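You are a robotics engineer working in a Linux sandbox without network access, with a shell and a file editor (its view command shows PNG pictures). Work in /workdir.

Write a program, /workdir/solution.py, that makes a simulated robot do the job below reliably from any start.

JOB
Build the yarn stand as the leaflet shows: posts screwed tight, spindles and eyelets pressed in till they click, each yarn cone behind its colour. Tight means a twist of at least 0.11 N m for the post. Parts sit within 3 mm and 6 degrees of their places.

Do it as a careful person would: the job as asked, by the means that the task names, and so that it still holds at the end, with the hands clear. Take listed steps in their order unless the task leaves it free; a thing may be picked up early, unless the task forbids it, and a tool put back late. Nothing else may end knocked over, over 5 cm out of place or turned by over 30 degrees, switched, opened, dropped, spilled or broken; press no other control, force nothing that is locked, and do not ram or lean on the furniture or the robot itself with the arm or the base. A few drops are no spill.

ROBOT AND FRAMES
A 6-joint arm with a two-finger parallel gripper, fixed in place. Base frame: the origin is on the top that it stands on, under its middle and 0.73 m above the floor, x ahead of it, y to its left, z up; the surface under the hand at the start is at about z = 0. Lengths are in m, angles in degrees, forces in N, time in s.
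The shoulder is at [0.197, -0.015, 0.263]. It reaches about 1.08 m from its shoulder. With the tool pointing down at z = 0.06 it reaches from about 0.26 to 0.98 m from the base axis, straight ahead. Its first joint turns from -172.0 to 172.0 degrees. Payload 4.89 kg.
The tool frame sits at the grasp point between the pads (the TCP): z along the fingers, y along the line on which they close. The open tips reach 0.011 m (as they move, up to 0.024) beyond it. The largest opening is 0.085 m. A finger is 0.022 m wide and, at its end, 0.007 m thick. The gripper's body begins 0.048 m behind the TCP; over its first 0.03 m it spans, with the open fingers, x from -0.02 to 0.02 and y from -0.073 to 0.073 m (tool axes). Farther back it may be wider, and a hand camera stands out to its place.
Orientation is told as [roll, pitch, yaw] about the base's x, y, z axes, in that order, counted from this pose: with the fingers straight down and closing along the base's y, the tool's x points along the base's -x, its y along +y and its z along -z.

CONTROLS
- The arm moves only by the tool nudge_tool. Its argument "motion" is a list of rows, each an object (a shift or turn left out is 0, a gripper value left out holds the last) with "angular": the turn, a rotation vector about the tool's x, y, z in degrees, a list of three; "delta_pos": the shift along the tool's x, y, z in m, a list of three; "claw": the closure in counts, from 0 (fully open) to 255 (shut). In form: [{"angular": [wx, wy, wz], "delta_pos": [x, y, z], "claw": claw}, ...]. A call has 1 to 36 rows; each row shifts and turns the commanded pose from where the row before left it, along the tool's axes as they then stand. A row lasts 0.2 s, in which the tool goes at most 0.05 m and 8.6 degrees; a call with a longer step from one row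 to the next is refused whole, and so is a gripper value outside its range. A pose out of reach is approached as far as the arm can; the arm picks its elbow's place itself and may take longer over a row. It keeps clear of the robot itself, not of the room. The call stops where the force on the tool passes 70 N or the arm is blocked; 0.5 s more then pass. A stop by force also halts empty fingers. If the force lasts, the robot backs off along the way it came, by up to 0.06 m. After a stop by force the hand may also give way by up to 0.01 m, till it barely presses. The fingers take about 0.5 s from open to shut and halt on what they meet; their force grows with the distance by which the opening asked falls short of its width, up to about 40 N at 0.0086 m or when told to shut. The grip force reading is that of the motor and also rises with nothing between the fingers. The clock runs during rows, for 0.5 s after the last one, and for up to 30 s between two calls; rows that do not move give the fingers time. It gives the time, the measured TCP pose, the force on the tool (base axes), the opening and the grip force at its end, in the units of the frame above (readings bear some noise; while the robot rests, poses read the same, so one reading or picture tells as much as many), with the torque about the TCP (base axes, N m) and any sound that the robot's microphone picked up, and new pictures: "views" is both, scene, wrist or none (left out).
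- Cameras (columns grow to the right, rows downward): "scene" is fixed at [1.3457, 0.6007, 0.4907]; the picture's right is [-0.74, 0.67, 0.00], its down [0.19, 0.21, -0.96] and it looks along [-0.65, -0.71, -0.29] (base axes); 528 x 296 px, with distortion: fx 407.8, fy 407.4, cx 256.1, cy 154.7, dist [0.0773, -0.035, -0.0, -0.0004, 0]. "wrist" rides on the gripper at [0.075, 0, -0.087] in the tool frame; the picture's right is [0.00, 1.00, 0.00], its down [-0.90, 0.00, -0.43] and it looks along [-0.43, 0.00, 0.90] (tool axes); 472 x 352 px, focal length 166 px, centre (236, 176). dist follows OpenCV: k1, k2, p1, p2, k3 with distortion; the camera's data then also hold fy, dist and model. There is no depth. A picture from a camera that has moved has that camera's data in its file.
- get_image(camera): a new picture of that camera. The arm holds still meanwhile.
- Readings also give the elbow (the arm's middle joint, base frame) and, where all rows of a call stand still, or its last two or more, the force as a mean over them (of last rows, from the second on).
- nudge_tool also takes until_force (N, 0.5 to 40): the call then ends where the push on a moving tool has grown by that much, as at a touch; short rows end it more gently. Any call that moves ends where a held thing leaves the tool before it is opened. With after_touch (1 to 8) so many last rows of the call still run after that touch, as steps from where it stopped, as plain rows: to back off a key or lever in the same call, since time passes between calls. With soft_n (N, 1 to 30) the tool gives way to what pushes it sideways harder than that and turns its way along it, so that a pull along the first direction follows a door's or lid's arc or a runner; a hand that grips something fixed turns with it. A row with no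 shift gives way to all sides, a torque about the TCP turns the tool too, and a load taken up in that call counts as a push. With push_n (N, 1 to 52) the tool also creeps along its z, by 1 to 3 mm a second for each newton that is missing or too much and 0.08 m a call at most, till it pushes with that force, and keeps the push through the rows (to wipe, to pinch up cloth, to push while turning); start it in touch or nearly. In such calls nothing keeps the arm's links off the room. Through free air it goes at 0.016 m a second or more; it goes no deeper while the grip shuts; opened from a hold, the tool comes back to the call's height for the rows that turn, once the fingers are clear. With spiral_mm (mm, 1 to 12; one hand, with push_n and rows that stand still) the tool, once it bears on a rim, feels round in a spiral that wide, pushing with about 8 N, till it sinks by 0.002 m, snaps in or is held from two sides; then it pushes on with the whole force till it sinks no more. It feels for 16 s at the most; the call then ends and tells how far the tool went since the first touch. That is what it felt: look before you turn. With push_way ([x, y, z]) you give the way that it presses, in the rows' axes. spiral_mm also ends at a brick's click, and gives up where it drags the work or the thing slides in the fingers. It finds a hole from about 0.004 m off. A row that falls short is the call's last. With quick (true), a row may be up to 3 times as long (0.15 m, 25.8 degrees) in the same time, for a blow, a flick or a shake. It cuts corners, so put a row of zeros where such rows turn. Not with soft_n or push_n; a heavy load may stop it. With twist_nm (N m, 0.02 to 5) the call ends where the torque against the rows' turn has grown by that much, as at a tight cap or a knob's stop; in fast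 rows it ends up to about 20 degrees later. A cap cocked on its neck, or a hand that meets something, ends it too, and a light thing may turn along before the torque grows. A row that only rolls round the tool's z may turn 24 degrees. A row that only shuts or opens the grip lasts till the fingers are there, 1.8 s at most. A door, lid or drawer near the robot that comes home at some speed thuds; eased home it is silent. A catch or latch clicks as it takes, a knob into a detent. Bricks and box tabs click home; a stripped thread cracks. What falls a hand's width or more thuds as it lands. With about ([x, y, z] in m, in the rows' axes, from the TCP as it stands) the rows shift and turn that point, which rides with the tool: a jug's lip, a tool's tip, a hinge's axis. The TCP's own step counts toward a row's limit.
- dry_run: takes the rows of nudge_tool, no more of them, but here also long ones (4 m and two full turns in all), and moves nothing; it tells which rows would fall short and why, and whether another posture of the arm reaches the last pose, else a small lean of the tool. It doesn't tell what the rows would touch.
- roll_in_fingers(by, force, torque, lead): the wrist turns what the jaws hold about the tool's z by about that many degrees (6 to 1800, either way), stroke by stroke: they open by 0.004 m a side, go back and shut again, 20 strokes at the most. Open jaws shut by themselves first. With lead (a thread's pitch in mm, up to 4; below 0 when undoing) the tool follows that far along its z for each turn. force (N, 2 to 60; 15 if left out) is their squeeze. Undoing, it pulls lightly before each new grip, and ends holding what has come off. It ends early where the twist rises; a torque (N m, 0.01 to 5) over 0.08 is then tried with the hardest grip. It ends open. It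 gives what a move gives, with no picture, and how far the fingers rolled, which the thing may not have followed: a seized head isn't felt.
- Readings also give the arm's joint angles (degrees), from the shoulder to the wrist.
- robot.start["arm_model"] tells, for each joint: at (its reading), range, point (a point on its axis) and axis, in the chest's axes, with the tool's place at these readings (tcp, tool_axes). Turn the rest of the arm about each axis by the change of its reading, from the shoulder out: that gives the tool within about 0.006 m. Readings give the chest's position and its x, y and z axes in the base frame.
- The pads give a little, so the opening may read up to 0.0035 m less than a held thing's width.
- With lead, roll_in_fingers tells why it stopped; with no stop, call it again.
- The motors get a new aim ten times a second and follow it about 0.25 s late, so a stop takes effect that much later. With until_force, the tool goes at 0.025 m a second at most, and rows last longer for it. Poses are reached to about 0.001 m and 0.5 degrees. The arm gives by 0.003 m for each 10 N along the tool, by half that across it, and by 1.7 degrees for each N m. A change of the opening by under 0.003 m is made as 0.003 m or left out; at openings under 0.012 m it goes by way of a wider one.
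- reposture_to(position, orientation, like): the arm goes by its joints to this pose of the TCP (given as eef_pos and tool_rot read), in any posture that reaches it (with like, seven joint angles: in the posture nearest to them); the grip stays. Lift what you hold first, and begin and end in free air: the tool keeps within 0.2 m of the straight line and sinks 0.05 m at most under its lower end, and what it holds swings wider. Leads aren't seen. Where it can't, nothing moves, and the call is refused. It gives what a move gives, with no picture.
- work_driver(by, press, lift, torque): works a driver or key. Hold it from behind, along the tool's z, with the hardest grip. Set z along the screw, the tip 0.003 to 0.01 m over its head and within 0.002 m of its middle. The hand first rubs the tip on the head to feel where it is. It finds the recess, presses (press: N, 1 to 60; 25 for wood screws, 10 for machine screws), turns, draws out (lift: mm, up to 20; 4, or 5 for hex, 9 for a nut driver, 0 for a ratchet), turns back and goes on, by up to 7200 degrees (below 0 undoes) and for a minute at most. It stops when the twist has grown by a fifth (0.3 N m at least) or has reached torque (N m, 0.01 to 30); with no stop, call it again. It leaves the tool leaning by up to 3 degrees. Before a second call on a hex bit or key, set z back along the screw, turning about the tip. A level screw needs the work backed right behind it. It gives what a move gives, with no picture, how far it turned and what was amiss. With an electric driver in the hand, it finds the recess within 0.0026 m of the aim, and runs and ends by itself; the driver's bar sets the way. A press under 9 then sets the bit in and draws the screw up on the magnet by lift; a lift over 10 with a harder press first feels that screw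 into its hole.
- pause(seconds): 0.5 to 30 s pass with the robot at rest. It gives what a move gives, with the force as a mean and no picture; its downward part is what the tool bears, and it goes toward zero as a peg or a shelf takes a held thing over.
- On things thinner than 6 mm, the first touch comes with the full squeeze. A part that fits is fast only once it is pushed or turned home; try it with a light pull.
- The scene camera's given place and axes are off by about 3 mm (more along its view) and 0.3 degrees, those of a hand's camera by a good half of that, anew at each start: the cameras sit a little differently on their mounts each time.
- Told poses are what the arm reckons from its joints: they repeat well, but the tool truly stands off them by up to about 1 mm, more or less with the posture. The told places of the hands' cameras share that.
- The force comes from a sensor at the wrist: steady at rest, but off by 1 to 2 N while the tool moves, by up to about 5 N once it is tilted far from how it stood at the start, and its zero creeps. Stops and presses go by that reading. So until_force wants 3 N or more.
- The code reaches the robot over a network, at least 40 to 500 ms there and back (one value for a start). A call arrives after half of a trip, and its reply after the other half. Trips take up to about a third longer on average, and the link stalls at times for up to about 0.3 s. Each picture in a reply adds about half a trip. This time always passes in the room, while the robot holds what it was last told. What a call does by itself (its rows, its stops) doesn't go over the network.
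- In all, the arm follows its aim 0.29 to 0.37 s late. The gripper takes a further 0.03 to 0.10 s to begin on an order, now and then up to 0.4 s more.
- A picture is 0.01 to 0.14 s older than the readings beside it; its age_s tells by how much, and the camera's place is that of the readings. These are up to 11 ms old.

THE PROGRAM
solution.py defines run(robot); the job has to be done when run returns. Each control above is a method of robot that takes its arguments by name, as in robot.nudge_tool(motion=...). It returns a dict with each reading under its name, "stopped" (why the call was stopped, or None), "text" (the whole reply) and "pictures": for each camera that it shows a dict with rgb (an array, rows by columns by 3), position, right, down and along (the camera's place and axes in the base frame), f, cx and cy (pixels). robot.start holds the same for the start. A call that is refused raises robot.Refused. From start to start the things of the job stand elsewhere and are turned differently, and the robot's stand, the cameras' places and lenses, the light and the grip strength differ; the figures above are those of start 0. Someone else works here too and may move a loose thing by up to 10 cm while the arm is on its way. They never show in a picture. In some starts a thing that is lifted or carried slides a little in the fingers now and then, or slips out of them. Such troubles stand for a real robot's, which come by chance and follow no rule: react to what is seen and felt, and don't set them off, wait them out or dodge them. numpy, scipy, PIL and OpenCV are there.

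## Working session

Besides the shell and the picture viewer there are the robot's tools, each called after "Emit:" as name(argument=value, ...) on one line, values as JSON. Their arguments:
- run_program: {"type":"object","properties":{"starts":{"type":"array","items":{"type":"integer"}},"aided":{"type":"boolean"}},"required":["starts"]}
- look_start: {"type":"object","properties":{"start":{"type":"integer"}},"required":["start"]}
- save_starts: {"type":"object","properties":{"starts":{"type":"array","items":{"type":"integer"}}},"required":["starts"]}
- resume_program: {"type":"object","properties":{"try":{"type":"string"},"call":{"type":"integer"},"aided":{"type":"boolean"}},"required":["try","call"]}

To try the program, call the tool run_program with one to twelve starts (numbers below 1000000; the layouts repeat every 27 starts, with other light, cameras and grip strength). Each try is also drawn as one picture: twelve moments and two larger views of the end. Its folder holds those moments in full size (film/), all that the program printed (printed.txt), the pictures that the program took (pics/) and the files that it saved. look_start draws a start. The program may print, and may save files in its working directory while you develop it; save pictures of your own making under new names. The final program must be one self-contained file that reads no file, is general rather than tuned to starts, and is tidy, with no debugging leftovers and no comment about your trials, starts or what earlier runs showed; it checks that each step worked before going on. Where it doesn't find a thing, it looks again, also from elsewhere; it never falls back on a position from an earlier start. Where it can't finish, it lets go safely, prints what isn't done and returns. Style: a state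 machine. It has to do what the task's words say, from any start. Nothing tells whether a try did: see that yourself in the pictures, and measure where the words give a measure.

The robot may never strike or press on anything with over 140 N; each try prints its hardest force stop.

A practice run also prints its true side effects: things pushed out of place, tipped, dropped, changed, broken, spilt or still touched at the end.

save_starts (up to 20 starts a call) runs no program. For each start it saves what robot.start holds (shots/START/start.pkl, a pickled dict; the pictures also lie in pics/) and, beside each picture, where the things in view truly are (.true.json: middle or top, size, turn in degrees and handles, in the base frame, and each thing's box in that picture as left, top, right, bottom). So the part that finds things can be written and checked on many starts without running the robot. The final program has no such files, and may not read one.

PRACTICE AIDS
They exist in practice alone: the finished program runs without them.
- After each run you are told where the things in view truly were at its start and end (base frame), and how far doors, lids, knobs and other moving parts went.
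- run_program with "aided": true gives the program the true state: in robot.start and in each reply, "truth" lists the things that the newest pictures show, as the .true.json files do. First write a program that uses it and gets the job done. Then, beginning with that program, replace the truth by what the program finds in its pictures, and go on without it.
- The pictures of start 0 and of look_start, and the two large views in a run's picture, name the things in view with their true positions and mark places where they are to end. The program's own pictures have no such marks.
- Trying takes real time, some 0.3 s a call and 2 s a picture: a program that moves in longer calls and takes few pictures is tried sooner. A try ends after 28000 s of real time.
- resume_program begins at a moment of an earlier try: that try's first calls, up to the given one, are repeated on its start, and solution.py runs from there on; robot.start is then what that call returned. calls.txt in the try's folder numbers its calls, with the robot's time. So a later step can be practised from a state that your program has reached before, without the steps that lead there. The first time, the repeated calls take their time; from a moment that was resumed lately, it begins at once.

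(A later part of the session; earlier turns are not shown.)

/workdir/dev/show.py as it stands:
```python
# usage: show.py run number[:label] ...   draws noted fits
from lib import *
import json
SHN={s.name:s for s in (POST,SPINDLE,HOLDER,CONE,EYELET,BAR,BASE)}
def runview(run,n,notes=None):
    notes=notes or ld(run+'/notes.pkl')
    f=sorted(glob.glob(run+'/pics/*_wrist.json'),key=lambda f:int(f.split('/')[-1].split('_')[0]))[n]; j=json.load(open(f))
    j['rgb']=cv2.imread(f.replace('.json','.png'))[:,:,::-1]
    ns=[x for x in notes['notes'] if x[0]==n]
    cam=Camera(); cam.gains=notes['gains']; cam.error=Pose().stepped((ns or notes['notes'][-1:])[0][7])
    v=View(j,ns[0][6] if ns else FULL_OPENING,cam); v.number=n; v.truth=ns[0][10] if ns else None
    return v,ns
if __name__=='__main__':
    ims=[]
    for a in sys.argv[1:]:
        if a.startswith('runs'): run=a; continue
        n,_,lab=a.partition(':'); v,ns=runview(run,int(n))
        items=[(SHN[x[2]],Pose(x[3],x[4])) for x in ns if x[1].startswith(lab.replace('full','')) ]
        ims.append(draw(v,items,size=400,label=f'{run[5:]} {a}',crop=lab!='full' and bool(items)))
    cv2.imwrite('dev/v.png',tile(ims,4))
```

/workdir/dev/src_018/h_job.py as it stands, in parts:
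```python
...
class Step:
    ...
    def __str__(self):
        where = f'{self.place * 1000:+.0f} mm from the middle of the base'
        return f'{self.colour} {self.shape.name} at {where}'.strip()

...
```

```bash
cd /workdir; cat dev/src/f_plan.py
```

```text
# ---------------------------------------------------------------- keeping clear

TRAVEL_FLOOR = 0.125        # nothing that travels hangs lower, so it clears all but the posts
ROOMY = 0.04                # more room than this is no better
FREE = 0.032                # room enough to travel at speed
CLOSEST = 0.003             # less room than this is too little

# The robot's own plate, mast and column.
ROBOT = [(Box(low, high), Pose()) for low, high in (
    ((-0.14, -0.21, 0.06), (0.148, 0.135, 0.10)), ((-0.12, -0.20, 0.1), (-0.06, -0.14, 1.3)),
    ((-0.005, -0.065, 0.1), (0.125, 0.065, 0.33)))]
# The rest is told in the kit's frame: on the table, under the middle of the base as it is laid out.
WALL, WINDOW = Box((-2, -1, -1), (2, -0.348, 2)), Box((-2, -1, 0.21), (2, -0.308, 2))
LEAFLET, LEAFLET_PLACE = Box((-0.218, -0.15, 0), (0.208, 0, 0.305)), Pose((0, -0.160, 0), turn(X, 29.5))
TABLE, MAT = Box((-2, -2, -1), (2, 2, 0)), Box((-0.37, -0.152, -1), (0.37, 0.166, MAT_TOP))
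RACKS = [Box((u - 0.013, 0.022, -1), (u + 0.013, 0.121, RACK_TOP)) for u in (-0.245, -0.305)] + [
    Box((0.067, -0.121, -1), (0.163, -0.095, RACK_TOP)), Box((0.209, 0.102, -1), (0.362, 0.132, 0.019))]


@dataclass
class Obstacles:
    points: np.ndarray      # all over the parts
    room: list              # shapes and poses of the wall, the window and the leaflet
    ground: list            # shapes and poses of what parts rest on
    barred: list            # tool poses at which the arm has met something


class Load:
    """What moves with the tool: the hand at some opening, and a part at its place in the hand."""

    def __init__(self, opening, shape=None, grip=None):
        fingers = finger_boxes(opening)
        self.lows, self.highs = np.array(fingers + BODY_BOXES).transpose(1, 0, 2)
        self.tips = np.concatenate([lattice(*box) for box in fingers[:4]])
        self.bulk = np.concatenate([lattice(*box, 0.025) for box in fingers[4:] + BODY_BOXES])
        self.shape, self.grip = shape, grip
        self.front = self.tips if shape is None else np.concatenate([self.tips, grip(shape.skin)])

    def lowest(self, tool):
        return min(tool(self.front)[:, 2].min(), tool(self.bulk)[:, 2].min())

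    def clearance(self, tool, obstacles):
        """The least room round the arm, the hand and the part; the fingertips may be at the ground."""
        balls, radii = link_balls(tool)
        bulk = np.concatenate([balls[:28], tool(self.bulk)])
        sizes = np.r_[radii[:28], np.zeros(len(self.bulk))]
        local = tool.local(obstacles.points)
        near = local[(np.abs(local[:, 0] - 0.02) < 0.12) & (np.abs(local[:, 1]) < 0.115) & (local[:, 2] < 0.065)]
        gaps = [ROOMY,
                box_distance(near[:, None], self.lows, self.highs).min(initial=ROOMY),
                (cdist(obstacles.points, balls[:18]) - radii[:18]).min(initial=ROOMY),
                (nearest(bulk, ROBOT + obstacles.room + obstacles.ground[:2]) - sizes).min(),
                nearest(tool(self.front), ROBOT + obstacles.room).min(),
                (nearest(balls[28:], obstacles.room + obstacles.ground[:1]) - radii[28:]).min()]
        if self.shape is not None:
            part = tool @ self.grip
            gaps += [self.shape.distance(part.local(obstacles.points)).min(initial=ROOMY),
                     (self.shape.distance(part.local(balls[6:])) - radii[6:]).min()]
        return min(gaps + [distance_between(pose, tool) - 0.015 for pose in obstacles.barred])


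SIDESTEPS = [(i, j, k) for i in (-1, 0, 1) for j in (-1, 0, 1) for k in (0, 1) if i or j or k]


def way_out(tool, load, obstacles, step=0.02):
    """The shortest and roomiest steps from a pose to a place where the load may travel freely."""
    @lru_cache(maxsize=None)
    def room_at(node):
        pose = tool.shifted(step * np.array(node))
        return load.clearance(pose, obstacles) if overreach(pose) <= overreach(tool) else -1

    least, lowest = min(room_at((0, 0, 0)) - 0.002, 0.012), load.lowest(tool)
    queue, done = [(0, 0, [(0, 0, 0)])], set()
    while queue and len(done) < 400:
        _, cost, way = heapq.heappop(queue)
        here = way[-1]
        if room_at(here) > FREE and lowest + step * here[2] > TRAVEL_FLOOR:
            return [tool.shifted(step * np.array(node)) for node in way]
        if here in done:
            continue
        done.add(here)
        for sidestep in SIDESTEPS:
            node = tuple(a + b for a, b in zip(here, sidestep))
            if node not in done and room_at(node) > least:
                lack = max(FREE - room_at(node), 0)
                further = cost + step * np.linalg.norm(sidestep) + 20 * lack ** 2 + 0.3 * lack
                left = max(TRAVEL_FLOOR - lowest - step * node[2], 0) + lack
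                heapq.heappush(queue, (further + 1.5 * left, further, way + [node]))
    return [tool]


def way_across(a, b, load, obstacles):
    """Waypoints from one free pose to another, over or round whatever is in between."""
    def tightest(waypoints):
        poses = [pose for p, q in zip(waypoints, waypoints[1:]) for pose in between(p, q, 0.015, 6)]
        return min(((load.clearance(pose, obstacles), pose) for pose in poses), key=lambda t: t[0])

    options = []
    for height in (0, 0.17, 0.215, 0.26, 0.31):
        left, right = (within_reach(p.shifted(max(height - load.lowest(p), 0) * Z)) for p in (a, b))
        way = [a, left, right, b]
        room, pose = tightest(way)
        if room < FREE - 0.005 and height > 0.2:
            way.insert(2, way_out(pose, load, obstacles)[-1])
            room = tightest(way)[0]
        options.append((room, way))
        if room > FREE - 0.005:
            break
    return max(options, key=lambda option: option[0])


def plan_route(start, goal, load, obstacles):
    """Poses, one for each row, from the start to the goal; None if there is no safe way."""
    least = min(load.clearance(start, obstacles) - 0.002, load.clearance(goal, obstacles) - 0.002, 0.012)
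    if distance_between(start, goal) < 0.045:
        direct = between(start, goal, 0.02)
        if min(load.clearance(pose, obstacles) for pose in direct) > least:
            return direct
    out, into = way_out(start, load, obstacles), way_out(goal, load, obstacles)[::-1]
    room, waypoints = way_across(out[-1], into[0], load, obstacles)
    route = straightened(out)[1:]
    for a, b in zip(waypoints, waypoints[1:]):
        if distance_between(a, b) > 0.001:
            route += route[-1:] + between(a, b)
    print('   route %d+%d rows of %d, room %.3f ends %.3f' % (len(out), len(into), len(route), room, least))  # DBG
    return route + straightened(into) if room > least else None


def straightened(steps):
    """The same way in fewer rows: two like steps become one, though not near its ends."""
    kept, skipped = steps[:1], True
    for before, here, after in zip(steps, steps[1:], steps[2:-1]):
        skipped = not skipped and np.allclose(before.p + after.p, 2 * here.p) and \
            np.linalg.norm(after.p - before.p) < 0.045
        kept += [] if skipped else [here]
    return kept + steps[max(len(steps) - 2, 1):]


# ---------------------------------------------------------------- how each part is handled

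@dataclass(frozen=True)
class Handling:
    tips: float         # height of the fingertips in the part's own frame when it is taken standing
    width: float        # the opening when it is held so
    squeeze: float      # how much less than its width is asked for
    seat: float         # height of its origin over the base's top when it is built in
    entry: float        # height over the seat at which it would land on the rim
    inside: float       # height over the seat below which it has surely entered
    pinches: tuple      # heights in its own frame at which it may be taken when it has fallen
    lying: float        # the angle of its axis to the upright when it lies on its side
    standing: tuple     # the angles from which it comes to stand when it is let go


HANDLING = {
    POST: Handling(0.115, 0.020, 1, -0.009, 0.009, 0.0070, (0.085, 0.11, 0.06), 90, ()),
    SPINDLE: Handling(0.048, 0.012, 1, -0.012, 0.012, 0.0085, (0.055, 0.07, 0.04), 90, ()),
    HOLDER: Handling(0.018, 0.023, 0.008, 0, 0.082, 0.070, (0.026, 0.008), 112, (0, 15, 30)),
    CONE: Handling(0.0545, 0.0405, 0.0055, 0.0085, 0.0735, 0.060, (0.055, 0.045), 96.5, (0, 10)),
    BAR: Handling(-0.0115, 0.030, 1, 0.154, 0.018, 0.014, (), 0, ()),
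    EYELET: Handling(0.0106, 0.022, 1, 0.1452, 0.0088, 0.0066, (0.016, 0.013), 90, (0, 6)),
}
BAR_HOLDS = [(along, higher) for along in (0, 0.02, -0.02, 0.05, -0.05) for higher in (0, 0.003)]
HOPELESS = -0.05            # the merit of a pose that is not worth trying
STEEPEST = 64               # the tool's greatest lean


@dataclass
class Grasp:
    part: Pose          # the part, its y along the line on which the fingers close
    tool: Pose          # in the part's frame
    width: float        # the opening when it is held
    opening: float      # on the way in
    value: float = 0.0

    @property
    def pose(self):
        return self.part @ self.tool

    @property
    def can_stand(self):
        """Tells whether the part can be brought upright in this grasp."""
        return angle(self.tool.axis, -Z) < STEEPEST

    @property
    def pinch(self):
        """The height in the part's frame about which it would swing in the fingers."""
        return self.tool((0, 0, tip_reach(self.width) - 0.008))[2]


def spins(shape):
    """The turns about its own axis that leave a part as it was."""
    return [Pose(R=turn(Z, a)) for a in range(0, 360, 180 if shape is BAR else 10)]


def merit(tool, load, obstacles, roll):
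    """How good a tool pose is, mainly as the room round it and along its way back."""
    if not (reachable(tool) and reachable(tool.shifted(0.02 * Z)) and angle(tool.axis, -Z) < STEEPEST):
        return -1.0
    room = load.clearance(tool, obstacles)
    if room > 0:
        room = min(room, *(load.clearance(tool.shifted(d), obstacles) for d in (0.02 * Z, -0.06 * tool.axis)))
    _, last, span = posture(tool)
    return (min(room, 0.02) + 0.1 * room + 10 * min(room - CLOSEST, 0)
            - 0.2 * max(span - 0.785, 0) - 1.5e-5 * abs(last - roll))


def backed_off(tool, opening, shape, part, gap):
    """The tool drawn back along its axis till the fingertips are that far from a part."""
    points = tool.local(part(shape.skin))
    depth = points[np.abs(points[:, 0]) < 0.03 + gap, 2].min(initial=tip_reach(opening))
    return tool.shifted(-(tip_reach(opening) + gap - depth) * tool.axis)


def standing_holds(shape):
    """Costs, tool poses in the part's frame and widths of the ways to hold a part that stands."""
    how = HANDLING[shape]
    for tilt in (0, 7, -7, 14, -14, 19, -19, 23, -23, 28, -28, 35, -35):
        R = turn(Y, tilt) @ DOWN
        for along, higher in BAR_HOLDS if shape is BAR else BAR_HOLDS[:1]:
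            touch = np.array([0, 0, tip_reach(how.width)])
            tips = np.array([along, 0, how.tips + higher])
            if shape in (BAR, EYELET):
                # So low a part is taken near the lower corner of the pads.
                touch[0] = np.clip(-tilt / 2500, -0.007, 0.007)
                tips[2] += (0.011 - abs(touch[0])) * abs(R[2, 0])
            yield 0.0003 * abs(tilt) + 0.06 * abs(along) + higher, Pose(tips - R @ touch, R), how.width


def fallen_holds(shape):
    """The same for a part that has fallen. The less the tool is tilted to it, the sooner it stands."""
    pad = lattice((-0.011, 0, -0.06), (0.011, 0, 0), 0.001)
    for rank, pinch in enumerate(HANDLING[shape].pinches):
        for tilt in np.outer(np.arange(38, 160, 8), (1, -1)).ravel():
            R = turn(Y, tilt) @ DOWN
            tips = Pose(pinch * Z + 0.008 * R[:, 2], R)
            x, _, h = tips(pad).T
            radii = shape.radius_at(h) * (h > 0) * (h < shape.height)
            widest = np.argmax(radii ** 2 - x ** 2)
            if abs(x[widest]) < 0.002 and (abs(tilt) > 80 or h.min() > 0.002):
                width = 2 * radii[widest]
                cost = 0.0001 * (abs(tilt) - 38) + 0.016 * (abs(tilt) > STEEPEST) + 0.001 * rank
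                yield cost, tips @ Pose(-tip_reach(width) * Z), width


def plan_grasp(thing, obstacles, roll):
    """The best way to take a part; None if there is none."""
    holds = (fallen_holds if has_fallen(thing.pose) else standing_holds)(thing.shape)
    poses = [(0, thing.pose @ spin) for spin in spins(thing.shape)]
    if has_fallen(thing.pose) and angle(thing.pose.axis, Z) < 150:
        level = unit(np.cross(thing.pose.axis, Z))
        level = Pose(thing.pose.p, np.array([np.cross(level, thing.pose.axis), level, thing.pose.axis]).T)
        poses = [(abs(slant), level @ Pose(R=turn(Z, half + slant)))
                 for half in (0, 180) for slant in (0, 14, -14, 28, -28)]
    options = sorted(((cost + 0.009 - spare, tool, width, width + 2 * spare + 0.002)
                      for cost, tool, width in holds for spare in (0.009, 0.0045, 0.0025)), key=lambda o: o[0])
    grasps = []
    for cost, tool, width, opening in options:
        if sum(g.value > 0.018 - cost for g in grasps) >= 2:
            break
        load, shut = Load(opening), Load(width)
        for slant, pose in poses:
            grasp = Grasp(pose, tool, width, opening)
            tips = np.concatenate([grasp.pose(load.tips), grasp.pose(shut.tips)])
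            sunk = max(0.0014 - nearest(tips, obstacles.ground).min(), 0)
            grasp.tool = tool.shifted(sunk * pose.R[2])
            eye, middle = grasp.pose(CAMERA_MOUNT.p), pose(grasp.pinch * Z[None])
            deep = middle[0, 2] - tips[:, 2].min() - sunk
            seen = not any(shape.blocks(place.local(middle), place.local(eye))[0]
                           for shape, place in ROBOT + obstacles.room)
            if deep > 0.0035 and seen and (sunk < 0.002 or not slant):
                grasp.value = merit(grasp.pose, load, obstacles, roll) - cost - 0.0004 * slant
                grasps.append(grasp)
    return max((g for g in grasps if g.value > HOPELESS), key=lambda g: g.value, default=None)


def shoving_ways(thing, obstacles):
    """Level shifts along which a part could slide into the open, each with its worth, the best first."""
    skin, kit = thing.pose(thing.shape.skin), obstacles.ground[0][1]

    def room(shift):
        return min(thing.shape.distance(thing.pose.local(obstacles.points - shift)).min(),
                   nearest(skin + shift, ROBOT + obstacles.room).min(), ROOMY)

    ways = []
    for heading, length in product(range(0, 360, 15), (0.025, 0.05)):
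        shift = turn(Z, heading) @ (length * X)
        steps = np.outer([0.25, 0.5, 0.75, 1], shift)
        climb = (ground_height(skin + steps[:, None], obstacles.ground) - skin[:, 2]).max()
        if climb < 0.004 and min(map(room, steps)) > min(room(0) - 0.002, 0.003):
            end = thing.middle + shift
            ways.append((room(shift) - 0.3 * max(np.linalg.norm((end - SHOULDER)[:2]) - 0.75, 0)
                         - 0.2 * MAT.distance(kit.local(end) * [1, 1, 0]), shift))
    return sorted(ways, key=lambda way: -way[0])


def plan_shove(thing, obstacles, roll):
    """A pose of the shut fingers beside a part and a shift that pushes it into the open; or None."""
    skin, load, options = thing.pose(thing.shape.skin), Load(0), []
    with_part = replace(obstacles, points=np.concatenate([obstacles.points, skin]))
    axes = [-Z] + [turn(Z, heading) @ turn(Y, 25) @ -Z for heading in range(0, 360, 60)]
    for worth, shift in shoving_ways(thing, obstacles):
        if sum(option[0] > worth for option in options) > 3:
            break
        way, heading = unit(shift), np.degrees(np.arctan2(shift[1], shift[0]))
        side = np.cross(Z, way)
        for aside in (0, 0.07, -0.07, 0.14, -0.14) if thing.shape is BAR else (0,):
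            start = thing.middle + aside * side
            lane = skin[np.abs((skin - start) @ side) < 0.016]
            if not len(lane):
                continue
            start += way * (((lane - start) @ way).min() - 0.016)
            stroke = shift + 0.006 * way
            trodden = start + np.outer([0, 0.5, 1], stroke)[:, None] + circle(0, 0.014, 8)[0]
            start[2] = max(ground_height(trodden, obstacles.ground).max() + 0.003, lane[:, 2].min())
            for axis, yaw in product(axes, range(0, 360, 90)) if start[2] < lane[:, 2].max() - 0.004 else ():
                tool = pointing(start - (tip_reach(0) + 0.01 * (1 + axis[2]) ** 0.5) * axis, heading + yaw, axis)
                value = merit(tool, load, with_part, roll)
                if value > -0.01:
                    value = min(value, *(merit(tool.shifted(t * stroke), load, obstacles, roll) for t in (0.5, 1)))
                if value > -0.01:
                    options.append((worth + value - 0.05 * abs(aside) - 0.02 * (1 + axis[2]), tool, stroke))
    return max(options, key=lambda option: option[0])[1:] if options else None


def plan_placing(seat, shape, grip, opening, obstacles, roll):
    """The turn of a held part about its seat's axis that leaves the hand most room, or None."""
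    load, entry = Load(opening), HANDLING[shape].entry

    def value(spin):
        tool = seat @ spin @ grip.inverse()
        above = tool.shifted((entry + 0.02) * Z)
        return (merit(tool, load, obstacles, roll) - (not reachable(above))
                + min(load.clearance(above, obstacles) - 0.02, 0))

    best = max(spins(shape), key=value)
    print('   placing value %.4f' % value(best))  # DBG
    return best if value(best) > HOPELESS else None


def plan_touching(point, opening, obstacles, roll):
    """The best tool pose with the fingertips on a point."""
    load, tips = Load(opening), Pose(-tip_reach(opening) * Z)
    options = [Pose(point, turn(Z, yaw) @ DOWN) @ tips for yaw in range(0, 360, 10)]
    return max(options, key=lambda tool: merit(tool, load, obstacles, roll))


def free_spots(near, obstacles):
    """Level places in the middle of the kit's space with room round them, the best first."""
    kit = obstacles.ground[0][1]
    spots = kit(lattice((-0.36, -0.13, 0), (0.36, 0.26, 0), 0.015)[::2])
    spots[:, 2] = ground_height(spots, obstacles.ground)
    level = np.all([np.abs(ground_height(spots + side, obstacles.ground) - spots[:, 2]) < 0.001
                    for side in circle(0, 0.034, 8)[0]], axis=0) & (spots[:, 2] < MAT_TOP + 0.001)
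    room = np.minimum(cdist(spots[:, :2], obstacles.points[:, :2]).min(axis=1),
                      nearest(spots + 0.08 * Z, ROBOT + obstacles.room) - 0.04)
    reach = np.linalg.norm((spots - SHOULDER)[:, :2], axis=1)
    worth = (np.minimum(room, 0.11) - 0.1 * np.linalg.norm((spots - near)[:, :2], axis=1)
             - 0.3 * np.maximum(np.abs(reach - 0.55) - 0.12, 0))
    chosen = []
    for i in np.argsort(-worth):
        if level[i] and room[i] > 0.045 and all(np.linalg.norm(spots[i] - spot) > 0.1 for spot in chosen):
            chosen.append(spots[i])
    return chosen


def plan_setting_down(thing, grip, opening, obstacles, roll):
    """A pose on a free spot in which a held part comes to stand, or else to lie handily; or None."""
    shape, how = thing.shape, HANDLING[thing.shape]
    load, holding = Load(opening), Load(how.width)
    spots = free_spots(thing.pose.p, obstacles)[:3]
    anew = Pose(shape.middle, turn(Y, -54) @ DOWN)
    options = []
    for spot, heading, size, sign in product(spots, range(0, 360, 20), how.standing + (how.lying,), (1, -1)):
        pose = resting(shape, turn(Z, heading) @ turn(Y, sign * size), spot)
        gap = max(spot[2] + 0.0008 - holding.lowest(pose @ grip.inverse()), 0)
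        pose = pose.shifted(gap * Z)
        tool = pose @ grip.inverse()
        worth = merit(tool, load, obstacles, roll) if gap < 0.009 else HOPELESS
        if size == how.lying and worth > HOPELESS:
            next_tool = pose @ Pose(R=turn(Z, 90 - 90 * sign)) @ anew
            worth = min(worth, max(merit(next_tool @ Pose(R=turn(Z, a)), load, obstacles, roll) for a in (0, 180)))
        options.append((worth - 0.0003 * size - 0.0001 * angle(tool.axis, -Z) - 2 * gap, pose))
    worth, pose = max(options, key=lambda option: option[0], default=(HOPELESS, None))
    print('   set down worth %.4f' % worth)  # DBG
    return pose if worth > HOPELESS else None
```

```bash
cd /workdir; f=runs/018_start11/log.txt; n=$(grep -n " 701.4 TAKE" $f | head -1 | cut -d: -f1); sed -n "$((n)),$((n+130))p" $f | grep -vE "line up|probe|press [0-9]|base base|hand |route|RETRY|FIND" | cut -c1-150 | head -60; python dev/show.py runs/018_start11 75:full 76:full 78:full 78
```

```text
 701.4 TAKE 
   TROUBLE the fingers met something on their way down
   grasp value -0.0413 tilt 5 op 0.032 roll 138 span 0.357
   grasp value -0.0413 tilt 5 op 0.032 roll 138 span 0.357
   #79 refit spindle q 0.89 [  0.67  -0.04  -0.33  -0.68   0.29 178.65] err [ 0.05 -0.25  0.78]
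 716.0 TAKE 
   TROUBLE the fingers met something on their way down
   grasp value -0.0384 tilt 13 op 0.032 roll 141 span 0.394
   grasp value -0.0384 tilt 13 op 0.032 roll 141 span 0.394
   #80 refit spindle q 0.87 [  0.27  -0.22  -0.    -0.28   0.3  178.85] err [ 0.05 -0.18  0.89]
 727.2 TAKE 
   TROUBLE the fingers met something on their way down
   grasp value -0.0408 tilt 11 op 0.032 roll 132 span 0.292
   grasp value -0.0408 tilt 11 op 0.032 roll 132 span 0.292
   #81 refit spindle q 0.91 [ -0.91   0.11   0.07   0.96  -0.23 178.69] err [ 0.11 -0.16  0.48]
 740.8 TAKE 
   TROUBLE the fingers met something on their way down
   grasp value -0.0425 tilt 5 op 0.032 roll -42 span 0.356
   grasp value -0.0425 tilt 5 op 0.032 roll -42 span 0.356
   #82 refit spindle q 0.91 [  0.3   -0.18   0.58  -0.32   0.13 178.78] err [ 0.69 -0.04  0.61]
 759.5 TAKE 
   TROUBLE the fingers met something on their way down
   grasp value -0.0416 tilt 53 op 0.032 roll -20 span 0.552
   grasp value -0.0416 tilt 53 op 0.032 roll -20 span 0.552
   #83 refit spindle q 0.88 [-0.17 -0.38 -0.54 -0.05  0.12 -1.28] err [ 0.16 -0.39  0.69]
 774.0 TAKE 
   TROUBLE the fingers met something on their way down
   grasp value -0.0393 tilt 11 op 0.032 roll -49 span 0.291
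   grasp value -0.0393 tilt 11 op 0.032 roll -49 span 0.291
   #84 refit spindle q 0.89 [-0.01  0.26  0.72 -0.05 -0.   -1.34] err [ 0.87 -0.07  0.69]
 790.0 TAKE 
   TROUBLE the fingers met something on their way down
   grasp value -0.0404 tilt 53 op 0.032 roll -20 span 0.553
   grasp value -0.0404 tilt 53 op 0.032 roll -20 span 0.553
   #85 refit spindle q 0.87 [-0.29 -0.   -0.78  0.26  0.21 -1.07] err [ 0.09 -0.31  0.83]
 805.2 TAKE 
   TROUBLE the fingers met something on their way down
   grasp value -0.0370 tilt 13 op 0.032 roll -38 span 0.394
   grasp value -0.0370 tilt 13 op 0.032 roll -38 span 0.394
   #86 refit spindle q 0.93 [ 0.57  0.18  0.4  -0.09 -0.39 -1.16] err [ 0.48 -0.05  0.56]
 820.6 TAKE 
   TROUBLE the fingers met something on their way down
   grasp value -0.0430 tilt 27 op 0.032 roll -55 span 0.235
   grasp value -0.0430 tilt 27 op 0.032 roll -55 span 0.235
   #87 refit spindle q 0.81 [-0.74 -0.1   0.51 -0.14  0.47 -1.3 ] err [ 0.99 -0.03  0.91]
 835.3 TAKE 
   TROUBLE the fingers met something on their way down
   grasp value -0.0399 tilt 53 op 0.032 roll -20 span 0.554
   grasp value -0.0399 tilt 53 op 0.032 roll -20 span 0.554
   #88 refit spindle q 0.87 [ 0.88 -0.29 -0.88 -0.12 -0.56 -1.43] err [ 0.11 -0.23  0.5 ]
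 852.0 TAKE 
   TROUBLE the fingers met something on their way down
   grasp value -0.0424 tilt 35 op 0.032 roll -58 span 0.215
   grasp value -0.0424 tilt 35 op 0.032 roll -58 span 0.215
   #89 refit spindle q 0.79 [-1.01  0.38  0.89  0.12  0.65 -1.3 ] err [0.99 0.06 0.97]
 869.5 TAKE 
   TROUBLE the fingers met something on their way down
   grasp value -0.0400 tilt 53 op 0.032 roll -20 span 0.555
   grasp value -0.0400 tilt 53 op 0.032 roll -20 span 0.555
   #90 refit spindle q 0.89 [ 0.44 -0.29 -0.87  0.11 -0.27 -1.18] err [ 0.12 -0.34  0.77]
```

View /workdir/dev/v.png

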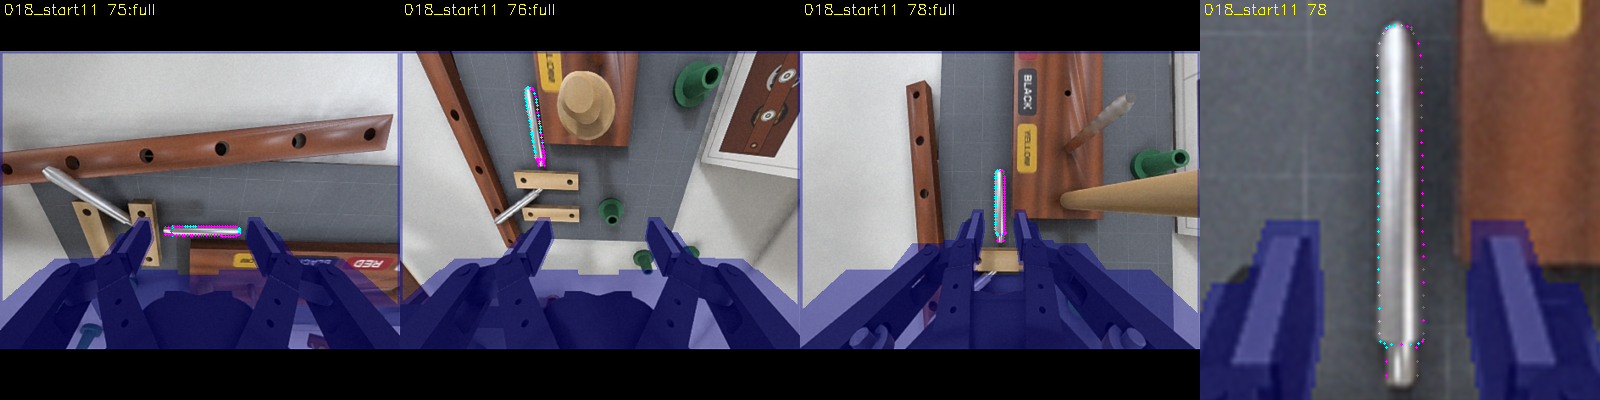

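```bash
cd /workdir; cat > dev/lg.sh <<'E'
#!/bin/bash
# lg.sh run from_time to_time
awk -v a=$2 -v b=$3 '/^ *[0-9]+\.[0-9] [A-Z]/{t=$1} t>=a && t<=b' runs/$1/log.txt | grep -vE "line up|probe|press [0-9]|base base|hand |route|RETRY|NEXT_STEP|placing value|grasp miss|lowered|turned |INSERT|LOWER|CARRY" | awk '/ examine /{if(++k%3!=0)next} {print}' | sed -e 's/\[0. 0. 0. 0. 0. 0.\] //; s/ from the middle of the base//' | uniq | cut -c1-${4:-135}
E
chmod +x dev/lg.sh; grep -nE "^ *[0-9.]+ FIND|TROUBLE|SKIPP|! " runs/018_start22/log.txt | grep -B1 -E "TROUBLE|SKIP" | grep -vE "^--" | sed -e 's/ from the middle of the base//' | cut -d: -f2- | cut -c1-100 | tail -62
```

```text
   ! 430.1 thud None
   TROUBLE the cone holder slipped out of the fingers
   ! 517.2 thud None
   TROUBLE the cone holder slipped out of the fingers
   ! 569.5 None stopped in row 5: the held thing left the tool; the commanded pose is now the measur
   TROUBLE the cone holder slipped out of the fingers
   ! 664.0 thud None
   TROUBLE the cone holder slipped out of the fingers
   ! 758.6 thud None
   TROUBLE the cone holder slipped out of the fingers
   ! 940.8 thud None
   TROUBLE the yarn cone slipped out of the fingers
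   ! 1022.2 thud None
   TROUBLE the yarn cone slipped out of the fingers
   ! 1087.8 thud None
   TROUBLE the yarn cone slipped out of the fingers
1151.5 FIND yellow yarn cone at -105 mm
   TROUBLE the yarn cone slipped out of the fingers
   ! 1289.0 None stopped in row 5: the held thing left the tool; the commanded pose is now the measu
   TROUBLE the yarn cone slipped out of the fingers
1507.7 FIND yellow yarn cone at -105 mm
   TROUBLE no yellow yarn cone was found within reach
1670.0 FIND yellow yarn cone at -105 mm
   TROUBLE no yellow yarn cone was found within reach
1825.3 FIND yellow yarn cone at -105 mm
   TROUBLE no yellow yarn cone was found within reach
   SKIPPED yellow yarn cone at -105 mm
1981.2 FIND guide bar at +0 mm
   TROUBLE the guide bar slipped out of the fingers
   TROUBLE the guide bar is not at its place
   ! 2064.3 thud None
   TROUBLE the guide bar slipped out of the fingers
   TROUBLE the guide bar is not at its place
2079.9 FIND guide bar at +0 mm
   TROUBLE the guide bar is hemmed in
2127.8 FIND guide bar at +0 mm
   TROUBLE the guide bar slipped out of the fingers
   TROUBLE the guide bar is not at its place
   ! 2274.7 thud None
   TROUBLE the eyelet slipped out of the fingers
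   TROUBLE the eyelet is not at its place
2289.9 FIND eyelet at +105 mm
   TROUBLE the fingers did not close on the eyelet
2370.1 FIND eyelet at +105 mm
   TROUBLE the eyelet does not go in
   ! 2782.7 thud None
   TROUBLE the eyelet slipped out of the fingers
   ! 2862.3 thud stopped in row 26: the held thing left the tool; the commanded pose is now the meas
   TROUBLE the eyelet slipped out of the fingers
   ! 3050.7 thud None
   TROUBLE the eyelet slipped out of the fingers
3187.6 FIND eyelet at -105 mm
   TROUBLE no loose eyelet was found within reach
3596.1 FIND eyelet at -105 mm
   TROUBLE the fingers met something on their way down
3669.7 FIND eyelet at -105 mm
   TROUBLE the fingers did not close on the eyelet
3687.7 FIND eyelet at -105 mm
   TROUBLE the fingers did not close on the eyelet
3991.3 FIND eyelet at -105 mm
   TROUBLE no loose eyelet was found within reach
```

```bash
cd /workdir; cat dev/src/e_arm.py; grep -n "def ground_height" -A14 dev/src/*.py | cut -d- -f3-; grep -n "def nearest" -A6 dev/src/*.py | cut -d- -f3-
```

```text
# ---------------------------------------------------------------- the arm

SHOULDER = np.array([0.06, 0, 0.263])
UPPER_ARM, FOREARM = 0.425, 0.392
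SHORTEST_SPAN, LONGEST_SPAN = 0.15, 0.809       # from the shoulder to the forearm's end
ROLL_LIMIT = 166                                # of the last joint
GIVE = 0.0003                                   # of the arm along the tool, for each newton


def wrist_frame(tool):
    """The middle of the wrist, the axes of its first two joints, and the end of the forearm."""
    wrist = tool.p - 0.242 * tool.axis
    x, y, _ = wrist - SHOULDER
    first = np.arctan2(y, x) - np.arcsin(min(0.134 / np.hypot(x, y), 1))
    side = np.array([-np.sin(first), np.cos(first), 0])
    out = unit(np.cross(tool.axis, side))
    return wrist, side, out, wrist - 0.1 * out - 0.127 * side


def posture(tool):
    """The first and the last joint angle, and the arm's span, at a tool pose."""
    _, side, out, end = wrist_frame(tool)
    ahead = -tool.R[:, 0]
    last = np.arctan2(np.cross(out, ahead) @ tool.axis, out @ ahead)
    return np.degrees(np.arctan2(-side[0], side[1])), np.degrees(last), np.linalg.norm(end - SHOULDER)


def link_balls(tool):
    """Centres and radii of balls that cover the arm at a tool pose, from the hand to the shoulder."""
    wrist, side, out, end = wrist_frame(tool)
    span, way = np.linalg.norm(end - SHOULDER), unit(end - SHOULDER)
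    along = min((UPPER_ARM ** 2 - FOREARM ** 2 + span ** 2) / (2 * span), UPPER_ARM)
    elbow = SHOULDER + along * way + np.sqrt(UPPER_ARM ** 2 - along ** 2) * np.cross(way, side)
    links = [(tool.p - 0.135 * tool.axis, wrist, 0.040, 6), (wrist - 0.025 * tool.axis, wrist, 0.043, 2),
             (wrist, wrist - 0.125 * out, 0.043, 5), (end + 0.1 * side, end - 0.025 * side, 0.045, 5),
             (end, elbow, 0.045, 10), (elbow - 0.02 * side, elbow + 0.15 * side, 0.07, 4),
             (elbow + 0.13 * side, SHOULDER + 0.15 * side, 0.07, 9)]
    return (np.concatenate([np.linspace(a, b, count) for a, b, _, count in links]),
            np.concatenate([[radius] * count for _, _, radius, count in links]))


def overreach(tool):
    """By how much a pose is too far from the shoulder, or too near to it."""
    span = posture(tool)[2]
    return max(span - LONGEST_SPAN, SHORTEST_SPAN - span, 0)


def reachable(tool):
    return abs(posture(tool)[1]) < ROLL_LIMIT and not overreach(tool)


def within_reach(tool):
    """The pose, moved towards or away from the robot as far as it takes to be reached."""
    outward = unit((tool.p - SHOULDER) * [1, 1, 0])
    for _ in range(80):
        span = posture(tool)[2]
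        if SHORTEST_SPAN < span < LONGEST_SPAN:
            break
        tool = tool.shifted(outward * (0.005 if span <= SHORTEST_SPAN else -0.005))
    return tool


def pointing(position, yaw, axis=-Z):
    return Pose(position, swing(-Z, axis) @ turn(Z, yaw) @ DOWN)


def yaw_of(tool):
    ahead = swing(tool.axis, -Z) @ -tool.R[:, 0]
    return np.degrees(np.arctan2(ahead[1], ahead[0]))


def between(a, b, stride=0.045, twist=8.0):
    """Poses on the way from a to b, turning the way round that the last joint allows."""
    (first_a, last_a, _), (first_b, last_b, _) = posture(a), posture(b)
    spin = wrap(first_b - first_a) - (last_b - last_a)
    spin += wrap(yaw_of(b) - yaw_of(a) - spin)
    count = int(max(np.linalg.norm(b.p - a.p) / stride,
                    (abs(spin) + 1.3 * angle(a.axis, b.axis)) / twist)) + 1
    return [pointing(a.p + t * (b.p - a.p), yaw_of(a) + t * spin, unit(a.axis + t * (b.axis - a.axis)))
            for t in np.arange(1, count + 1) / count]


def rows_through(poses):
    steps = [a.step_to(b) for a, b in zip(poses, poses[1:])]
    return [{'delta_pos': s[:3].round(6).tolist(), 'angular': np.degrees(s[3:]).round(4).tolist()}
            for s in steps]


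class Arm:
    """Moves the arm, and keeps its readings and the pose that it is commanded to (the aim)."""

    def __init__(self, robot):
        self.robot, self.camera, self.clicked = robot, Camera(), False
        self.read(robot.start)
        self.aim = self.pose
        self.shots = 0  # DBG

    def read(self, reply):
        attitude = Rotation.from_euler('xyz', reply['tool_rot'], degrees=True).as_matrix()
        self.pose = Pose(reply['eef_pos'], attitude @ DOWN)
        self.force = np.array(reply.get('mean force', reply['wrist_force']))
        self.torque = np.array(reply['ft_torque'])
        self.opening, self.roll = reply['opening'], reply['joint angles'][-1]
        self.stopped = reply['stopped']
        self.lost_hold = 'left the tool' in (self.stopped or '')
        self.clicked |= any(sound in str(reply.get('heard')) for sound in ('snap', 'click'))
        self.time, self.squeeze = reply['time'], reply['grasp_force']  # DBG
        if reply.get('heard') or (self.stopped and 'asked' not in self.stopped): print('   !', self.time, reply.get('heard'), self.stopped)  # DBG

    def look(self):
        reply = self.robot.get_image(camera='wrist')
        view = View(reply['pictures']['wrist'], self.opening, self.camera)
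        self.shots += 1  # DBG
        view.number, view.truth = self.shots, reply.get('truth')  # DBG
        return view

    def follow(self, poses, opening=None, **options):
        """Runs through the poses, one row each. Tells whether it got to the end."""
        for first in range(0, len(poses), 36):
            part = poses[first:first + 36]
            rows = rows_through([self.aim] + part)
            if opening is not None:
                rows[0]['claw'] = self.claw(opening)
            self.read(self.robot.nudge_tool(motion=rows, **options))
            if self.stopped:
                self.aim = self.pose
                return False
            self.aim = part[-1]
        return True

    def move(self, goal, stride=0.045, **options):
        return self.follow(between(self.aim, goal, stride), **options)

    def feel(self, shift, force, stride=0.005):
        """Shifts the tool until it meets that force. Tells whether it met something."""
        start = self.aim
        if self.move(start.shifted(shift), stride, until_force=force):
            return False
        if 'force on the tool changed' in self.stopped:
            way = unit(shift)
            self.aim = start.shifted(way * ((self.pose.p - start.p) @ way))
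        return True

    def ease_aim(self, share=0.3):
        """In free air: draws the aim towards the measured pose, so that it can't drift away."""
        step = self.aim.step_to(self.pose)
        self.aim = self.pose if np.linalg.norm(step[:3]) > 0.004 else self.aim.stepped(share * step)

    def rest(self):
        self.read(self.robot.pause(seconds=0.5))

    def grip(self, opening):
        self.read(self.robot.nudge_tool(motion=[{'claw': self.claw(opening)}]))

    @staticmethod
    def claw(opening):
        return int(np.clip(round(255 * (1 - opening / FULL_OPENING)), 0, 255))

    def can_follow(self, route):
        """Tells whether the arm could run through these poses, as far as its own build goes."""
        every = len(route) // 30 + 1
        poses = [self.aim] + route[every - 1:-1:every] + route[-1:]
        try:
            reply = self.robot.dry_run(motion=rows_through(poses))
        except self.robot.Refused as refusal:
            print('   dry run refused', refusal)  # DBG
            return True
        if reply.get('would fall short'): print('   dry run', reply['text'][:300])  # DBG
        return not reply.get('would fall short')
dev/src/b_shapes.py:84:def ground_height(points, ground):
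    """The height of the topmost of some level boxes under each point."""
    heights = np.zeros(points.shape[:-1])
    for box, pose in ground:
        local = pose.local(points) * [1, 1, 0] + box.high[2] * Z
        heights = np.maximum(heights, (box.distance(local) < 1e-6) * pose(local)[..., 2])
    return heights


def has_fallen(pose):
    return angle(pose.axis, Z) > 40


def resting(shape, R, place):
    """The pose of a shape in that attitude on a level top, with its middle over the place."""
dev/src/b_shapes.py:79:def nearest(points, solids):
    """The distance of each point from the nearest of some shapes at their poses."""
    return np.min([shape.distance(pose.local(points)) for shape, pose in solids], axis=0)


def ground_height(points, ground):
    """The height of the topmost of some level boxes under each point."""
```

```bash
cd /workdir; dev/lg.sh 018_start22 1087 1510 150
```

```text
1090.1 FIND black yarn cone at -35 mm
   found yarn cone 0.82(0.966 -0.242) 0.82(0.860 -0.355) 0.32(0.668 -0.277)X 0.31(0.600 -0.283)X 0.30(0.526 -0.267)X 0.30(0.876 -0.170)
   grasp value 0.0220 tilt 0 op 0.060 roll -23 span 0.768
   #143 refit yarn cone q 0.90 [ 0.18  0.51 -0.15  0.    0.    0.  ] err [-0.36 -0.34  0.12]
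1120.3 TAKE 
   #144 refit yarn cone q 0.84 [ 0.21 -0.21 -0.11  0.    0.    0.  ] err [-0.19 -0.58  0.01]
   gripped 0.0424 of 0.0405 37.9 [-0.52  0.45  2.19] [-0.03  0.01  0.02]
1148.5 CHECK 
   #147 check yarn cone q 0.91 [-0.99 -0.47 -0.56 -0.21 -0.64 -0.  ] err [ 0.34 -0.55 -0.92]
1151.5 FIND yellow yarn cone at -105 mm
   grasp value 0.0166 tilt 7 op 0.060 roll 156 span 0.799
   #148 refit yarn cone q 0.82 [-0.68  0.34  0.03  0.    0.    0.  ] err [0.22 0.1  0.14]
1159.4 TAKE 
   #149 refit yarn cone q 0.84 [-0.04  0.18  0.02  0.    0.    0.  ] err [ 0.26 -0.08  0.17]
   gripped 0.0409 of 0.0405 33.8 [0.08 0.45 0.51] [0.03 0.02 0.03]
   FLUNG after 9 of 33 at [ 911.39 -240.36  214.1 ]
   TROUBLE the yarn cone slipped out of the fingers
1173.3 FIND yellow yarn cone at -105 mm
   found yarn cone 0.32(0.541 -0.239) 0.28(0.902 -0.155) 0.27(0.571 -0.284) 0.27(0.572 -0.187) 0.27(0.476 -0.186) 0.25(0.763 -0.346)
   leads 0.72(1.127 -0.234) 0.02(0.551 -0.243)
   examined 0.88 0.88 0.88 lean 97 [1127.57 -235.1    21.16]
   #158 examine yarn cone q 0.88 err [ 0.57  0.9  -0.84]
1209.3 FIND red yarn cone at +35 mm
   found yarn cone 0.36(0.602 -0.227) 0.31(0.667 -0.240) 0.30(0.540 -0.239) 0.27(0.877 -0.168) 0.27(0.498 -0.188) 0.27(0.572 -0.188)
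   leads 0.35(0.935 -0.291)
   examined 0.75 0.75 0.75 lean 96 [ 935.87 -288.91   30.33]
   #167 examine yarn cone q 0.75 err [0.87 0.09 0.33]
   grasp value -0.0086 tilt 6 op 0.066 roll 3 span 0.800
   #168 refit yarn cone q 0.72 [ 0.15  0.08 -0.06 -0.02  0.11 -0.  ] err [0.83 0.22 0.11]
1276.7 TAKE 
   #169 refit yarn cone q 0.70 [ 0.52 -0.19  0.04 -0.04 -0.49  0.  ] err [ 0.77  0.07 -0.05]
   gripped 0.0452 of 0.0464 37.7 [ 0.03  0.39 -0.17] [-0.03  0.01  0.01]
1286.2 SET_DOWN 
   set down worth -0.0064
   ! 1289.0 None stopped in row 5: the held thing left the tool; the commanded pose is now the measured one
   TROUBLE the yarn cone slipped out of the fingers
1289.0 FIND red yarn cone at +35 mm
   found yarn cone 0.36(0.699 -0.440) 0.32(0.671 -0.264)X 0.31(0.540 -0.239) 0.29(0.877 -0.169) 0.28(0.572 -0.187) 0.27(0.571 -0.284)
   leads 0.44(0.956 -0.261)
   examined 0.78 0.78 0.78 lean 95 [ 950.26 -272.1    30.45]
   #178 examine yarn cone q 0.78 err [ 0.26 -0.1   0.45]
   grasp value -0.0028 tilt 15 op 0.067 roll 9 span 0.775
   #179 refit yarn cone q 0.72 [ 0.19 -0.08 -0.03 -0.03 -0.08  0.  ] err [ 0.2  -0.12  0.33]
1357.2 TAKE 
   #180 refit yarn cone q 0.68 [ 0.03  0.    0.05 -0.01  0.15  0.  ] err [ 0.24 -0.14  0.18]
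   gripped 0.0452 of 0.0465 33.4 [0.29 0.83 0.49] [-0.12  0.07 -0.01]
1366.7 SET_DOWN 
   set down worth -0.0072
   examined 0.87 0.87 0.87 lean 96 [515.59 -19.22  20.98]
   #184 examine yarn cone q 0.87 err [ 0.59 -0.22 -1.02]
1399.1 FIND red yarn cone at +35 mm
   grasp value 0.0197 tilt 50 op 0.067 roll 9 span 0.553
   #185 refit yarn cone q 0.78 [ 0.13 -0.06 -0.06 -0.02 -0.12  0.  ] err [ 0.51 -0.21 -1.05]
1420.0 TAKE 
   #186 refit yarn cone q 0.76 [ 0.05 -0.05  0.1  -0.07 -0.01 -0.  ] err [ 0.59 -0.26 -1.1 ]
   gripped 0.0448 of 0.0469 22.9 [-0.9  -1.22  0.97] [ 0.37  0.24 -0.15]
1429.4 SET_DOWN 
   set down worth 0.0194
   examined 0.89 0.88 0.89 lean 0 [705.38 -18.48  42.78]
   #190 examine yarn cone q 0.89 err [ 0.38  0.52 -0.22]
1463.6 FIND red yarn cone at +35 mm
   grasp value 0.0240 tilt 0 op 0.060 roll -34 span 0.535
   #191 refit yarn cone q 0.88 [-0.07 -0.03 -0.17  0.    0.    0.  ] err [ 0.31  0.5  -0.39]
1477.4 TAKE 
   #192 refit yarn cone q 0.85 [ 0.66 -0.09 -0.11  0.    0.    0.  ] err [ 0.95  0.64 -0.5 ]
   gripped 0.0424 of 0.0405 38.1 [-0.47  0.35 -0.55] [-0.05 -0.08  0.03]
1504.8 CHECK 
   #195 check yarn cone q 0.91 [ 0.45  0.51 -0.09 -0.05 -0.34  0.  ] err [ 0.79 -0.4  -0.4 ]
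1507.7 FIND yellow yarn cone at -105 mm
   found yarn cone 0.36(0.699 -0.439) 0.33(0.528 -0.270)X 0.29(0.646 -0.285)X 0.28(0.539 -0.214) 0.28(0.876 -0.170) 0.26(0.573 -0.187)
   leads 0.49(1.093 -0.234) 0.25(1.150 -0.243) 0.03(0.550 -0.243)
   examined 0.84 0.84 0.84 lean 96 [1127.67 -235.29   21.56]
   #204 examine yarn cone q 0.84 err [ 0.67  0.71 -0.44]
   found yarn cone 0.38(0.726 -0.430) 0.33(0.522 -0.270)X 0.29(0.774 -0.315) 0.27(0.415 -0.191) 0.26(0.475 -0.246) 0.25(0.720 -0.305)
   leads 0.37(1.150 -0.261) 0.15(1.114 -0.228) 0.09(0.532 -0.213)
   examined 0.89 0.89 0.89 lean 96 [1128.27 -235.09   20.89]
   #211 examine yarn cone q 0.89 err [ 1.27  0.91 -1.11]
   found yarn cone 0.38(0.569 -0.281) 0.38(0.722 -0.447) 0.37(0.546 -0.243) 0.33(0.771 -0.454) 0.33(0.849 -0.195) 0.31(0.396 -0.229)
   leads 0.53(0.556 -0.237) 0.21(1.099 -0.246) 0.11(1.144 -0.234)
   examined 0.46 0.34 0.34 lean 82 [ 550.02 -253.56   64.79]
   #218 examine yarn cone q 0.46 err [-53.98  24.44 -16.21]
   examined 0.87 0.87 0.87 lean 97 [1127.81 -234.88   21.34]
   #221 examine yarn cone q 0.87 err [ 0.81  1.12 -0.66]
   TROUBLE no yellow yarn cone was found within reach
```

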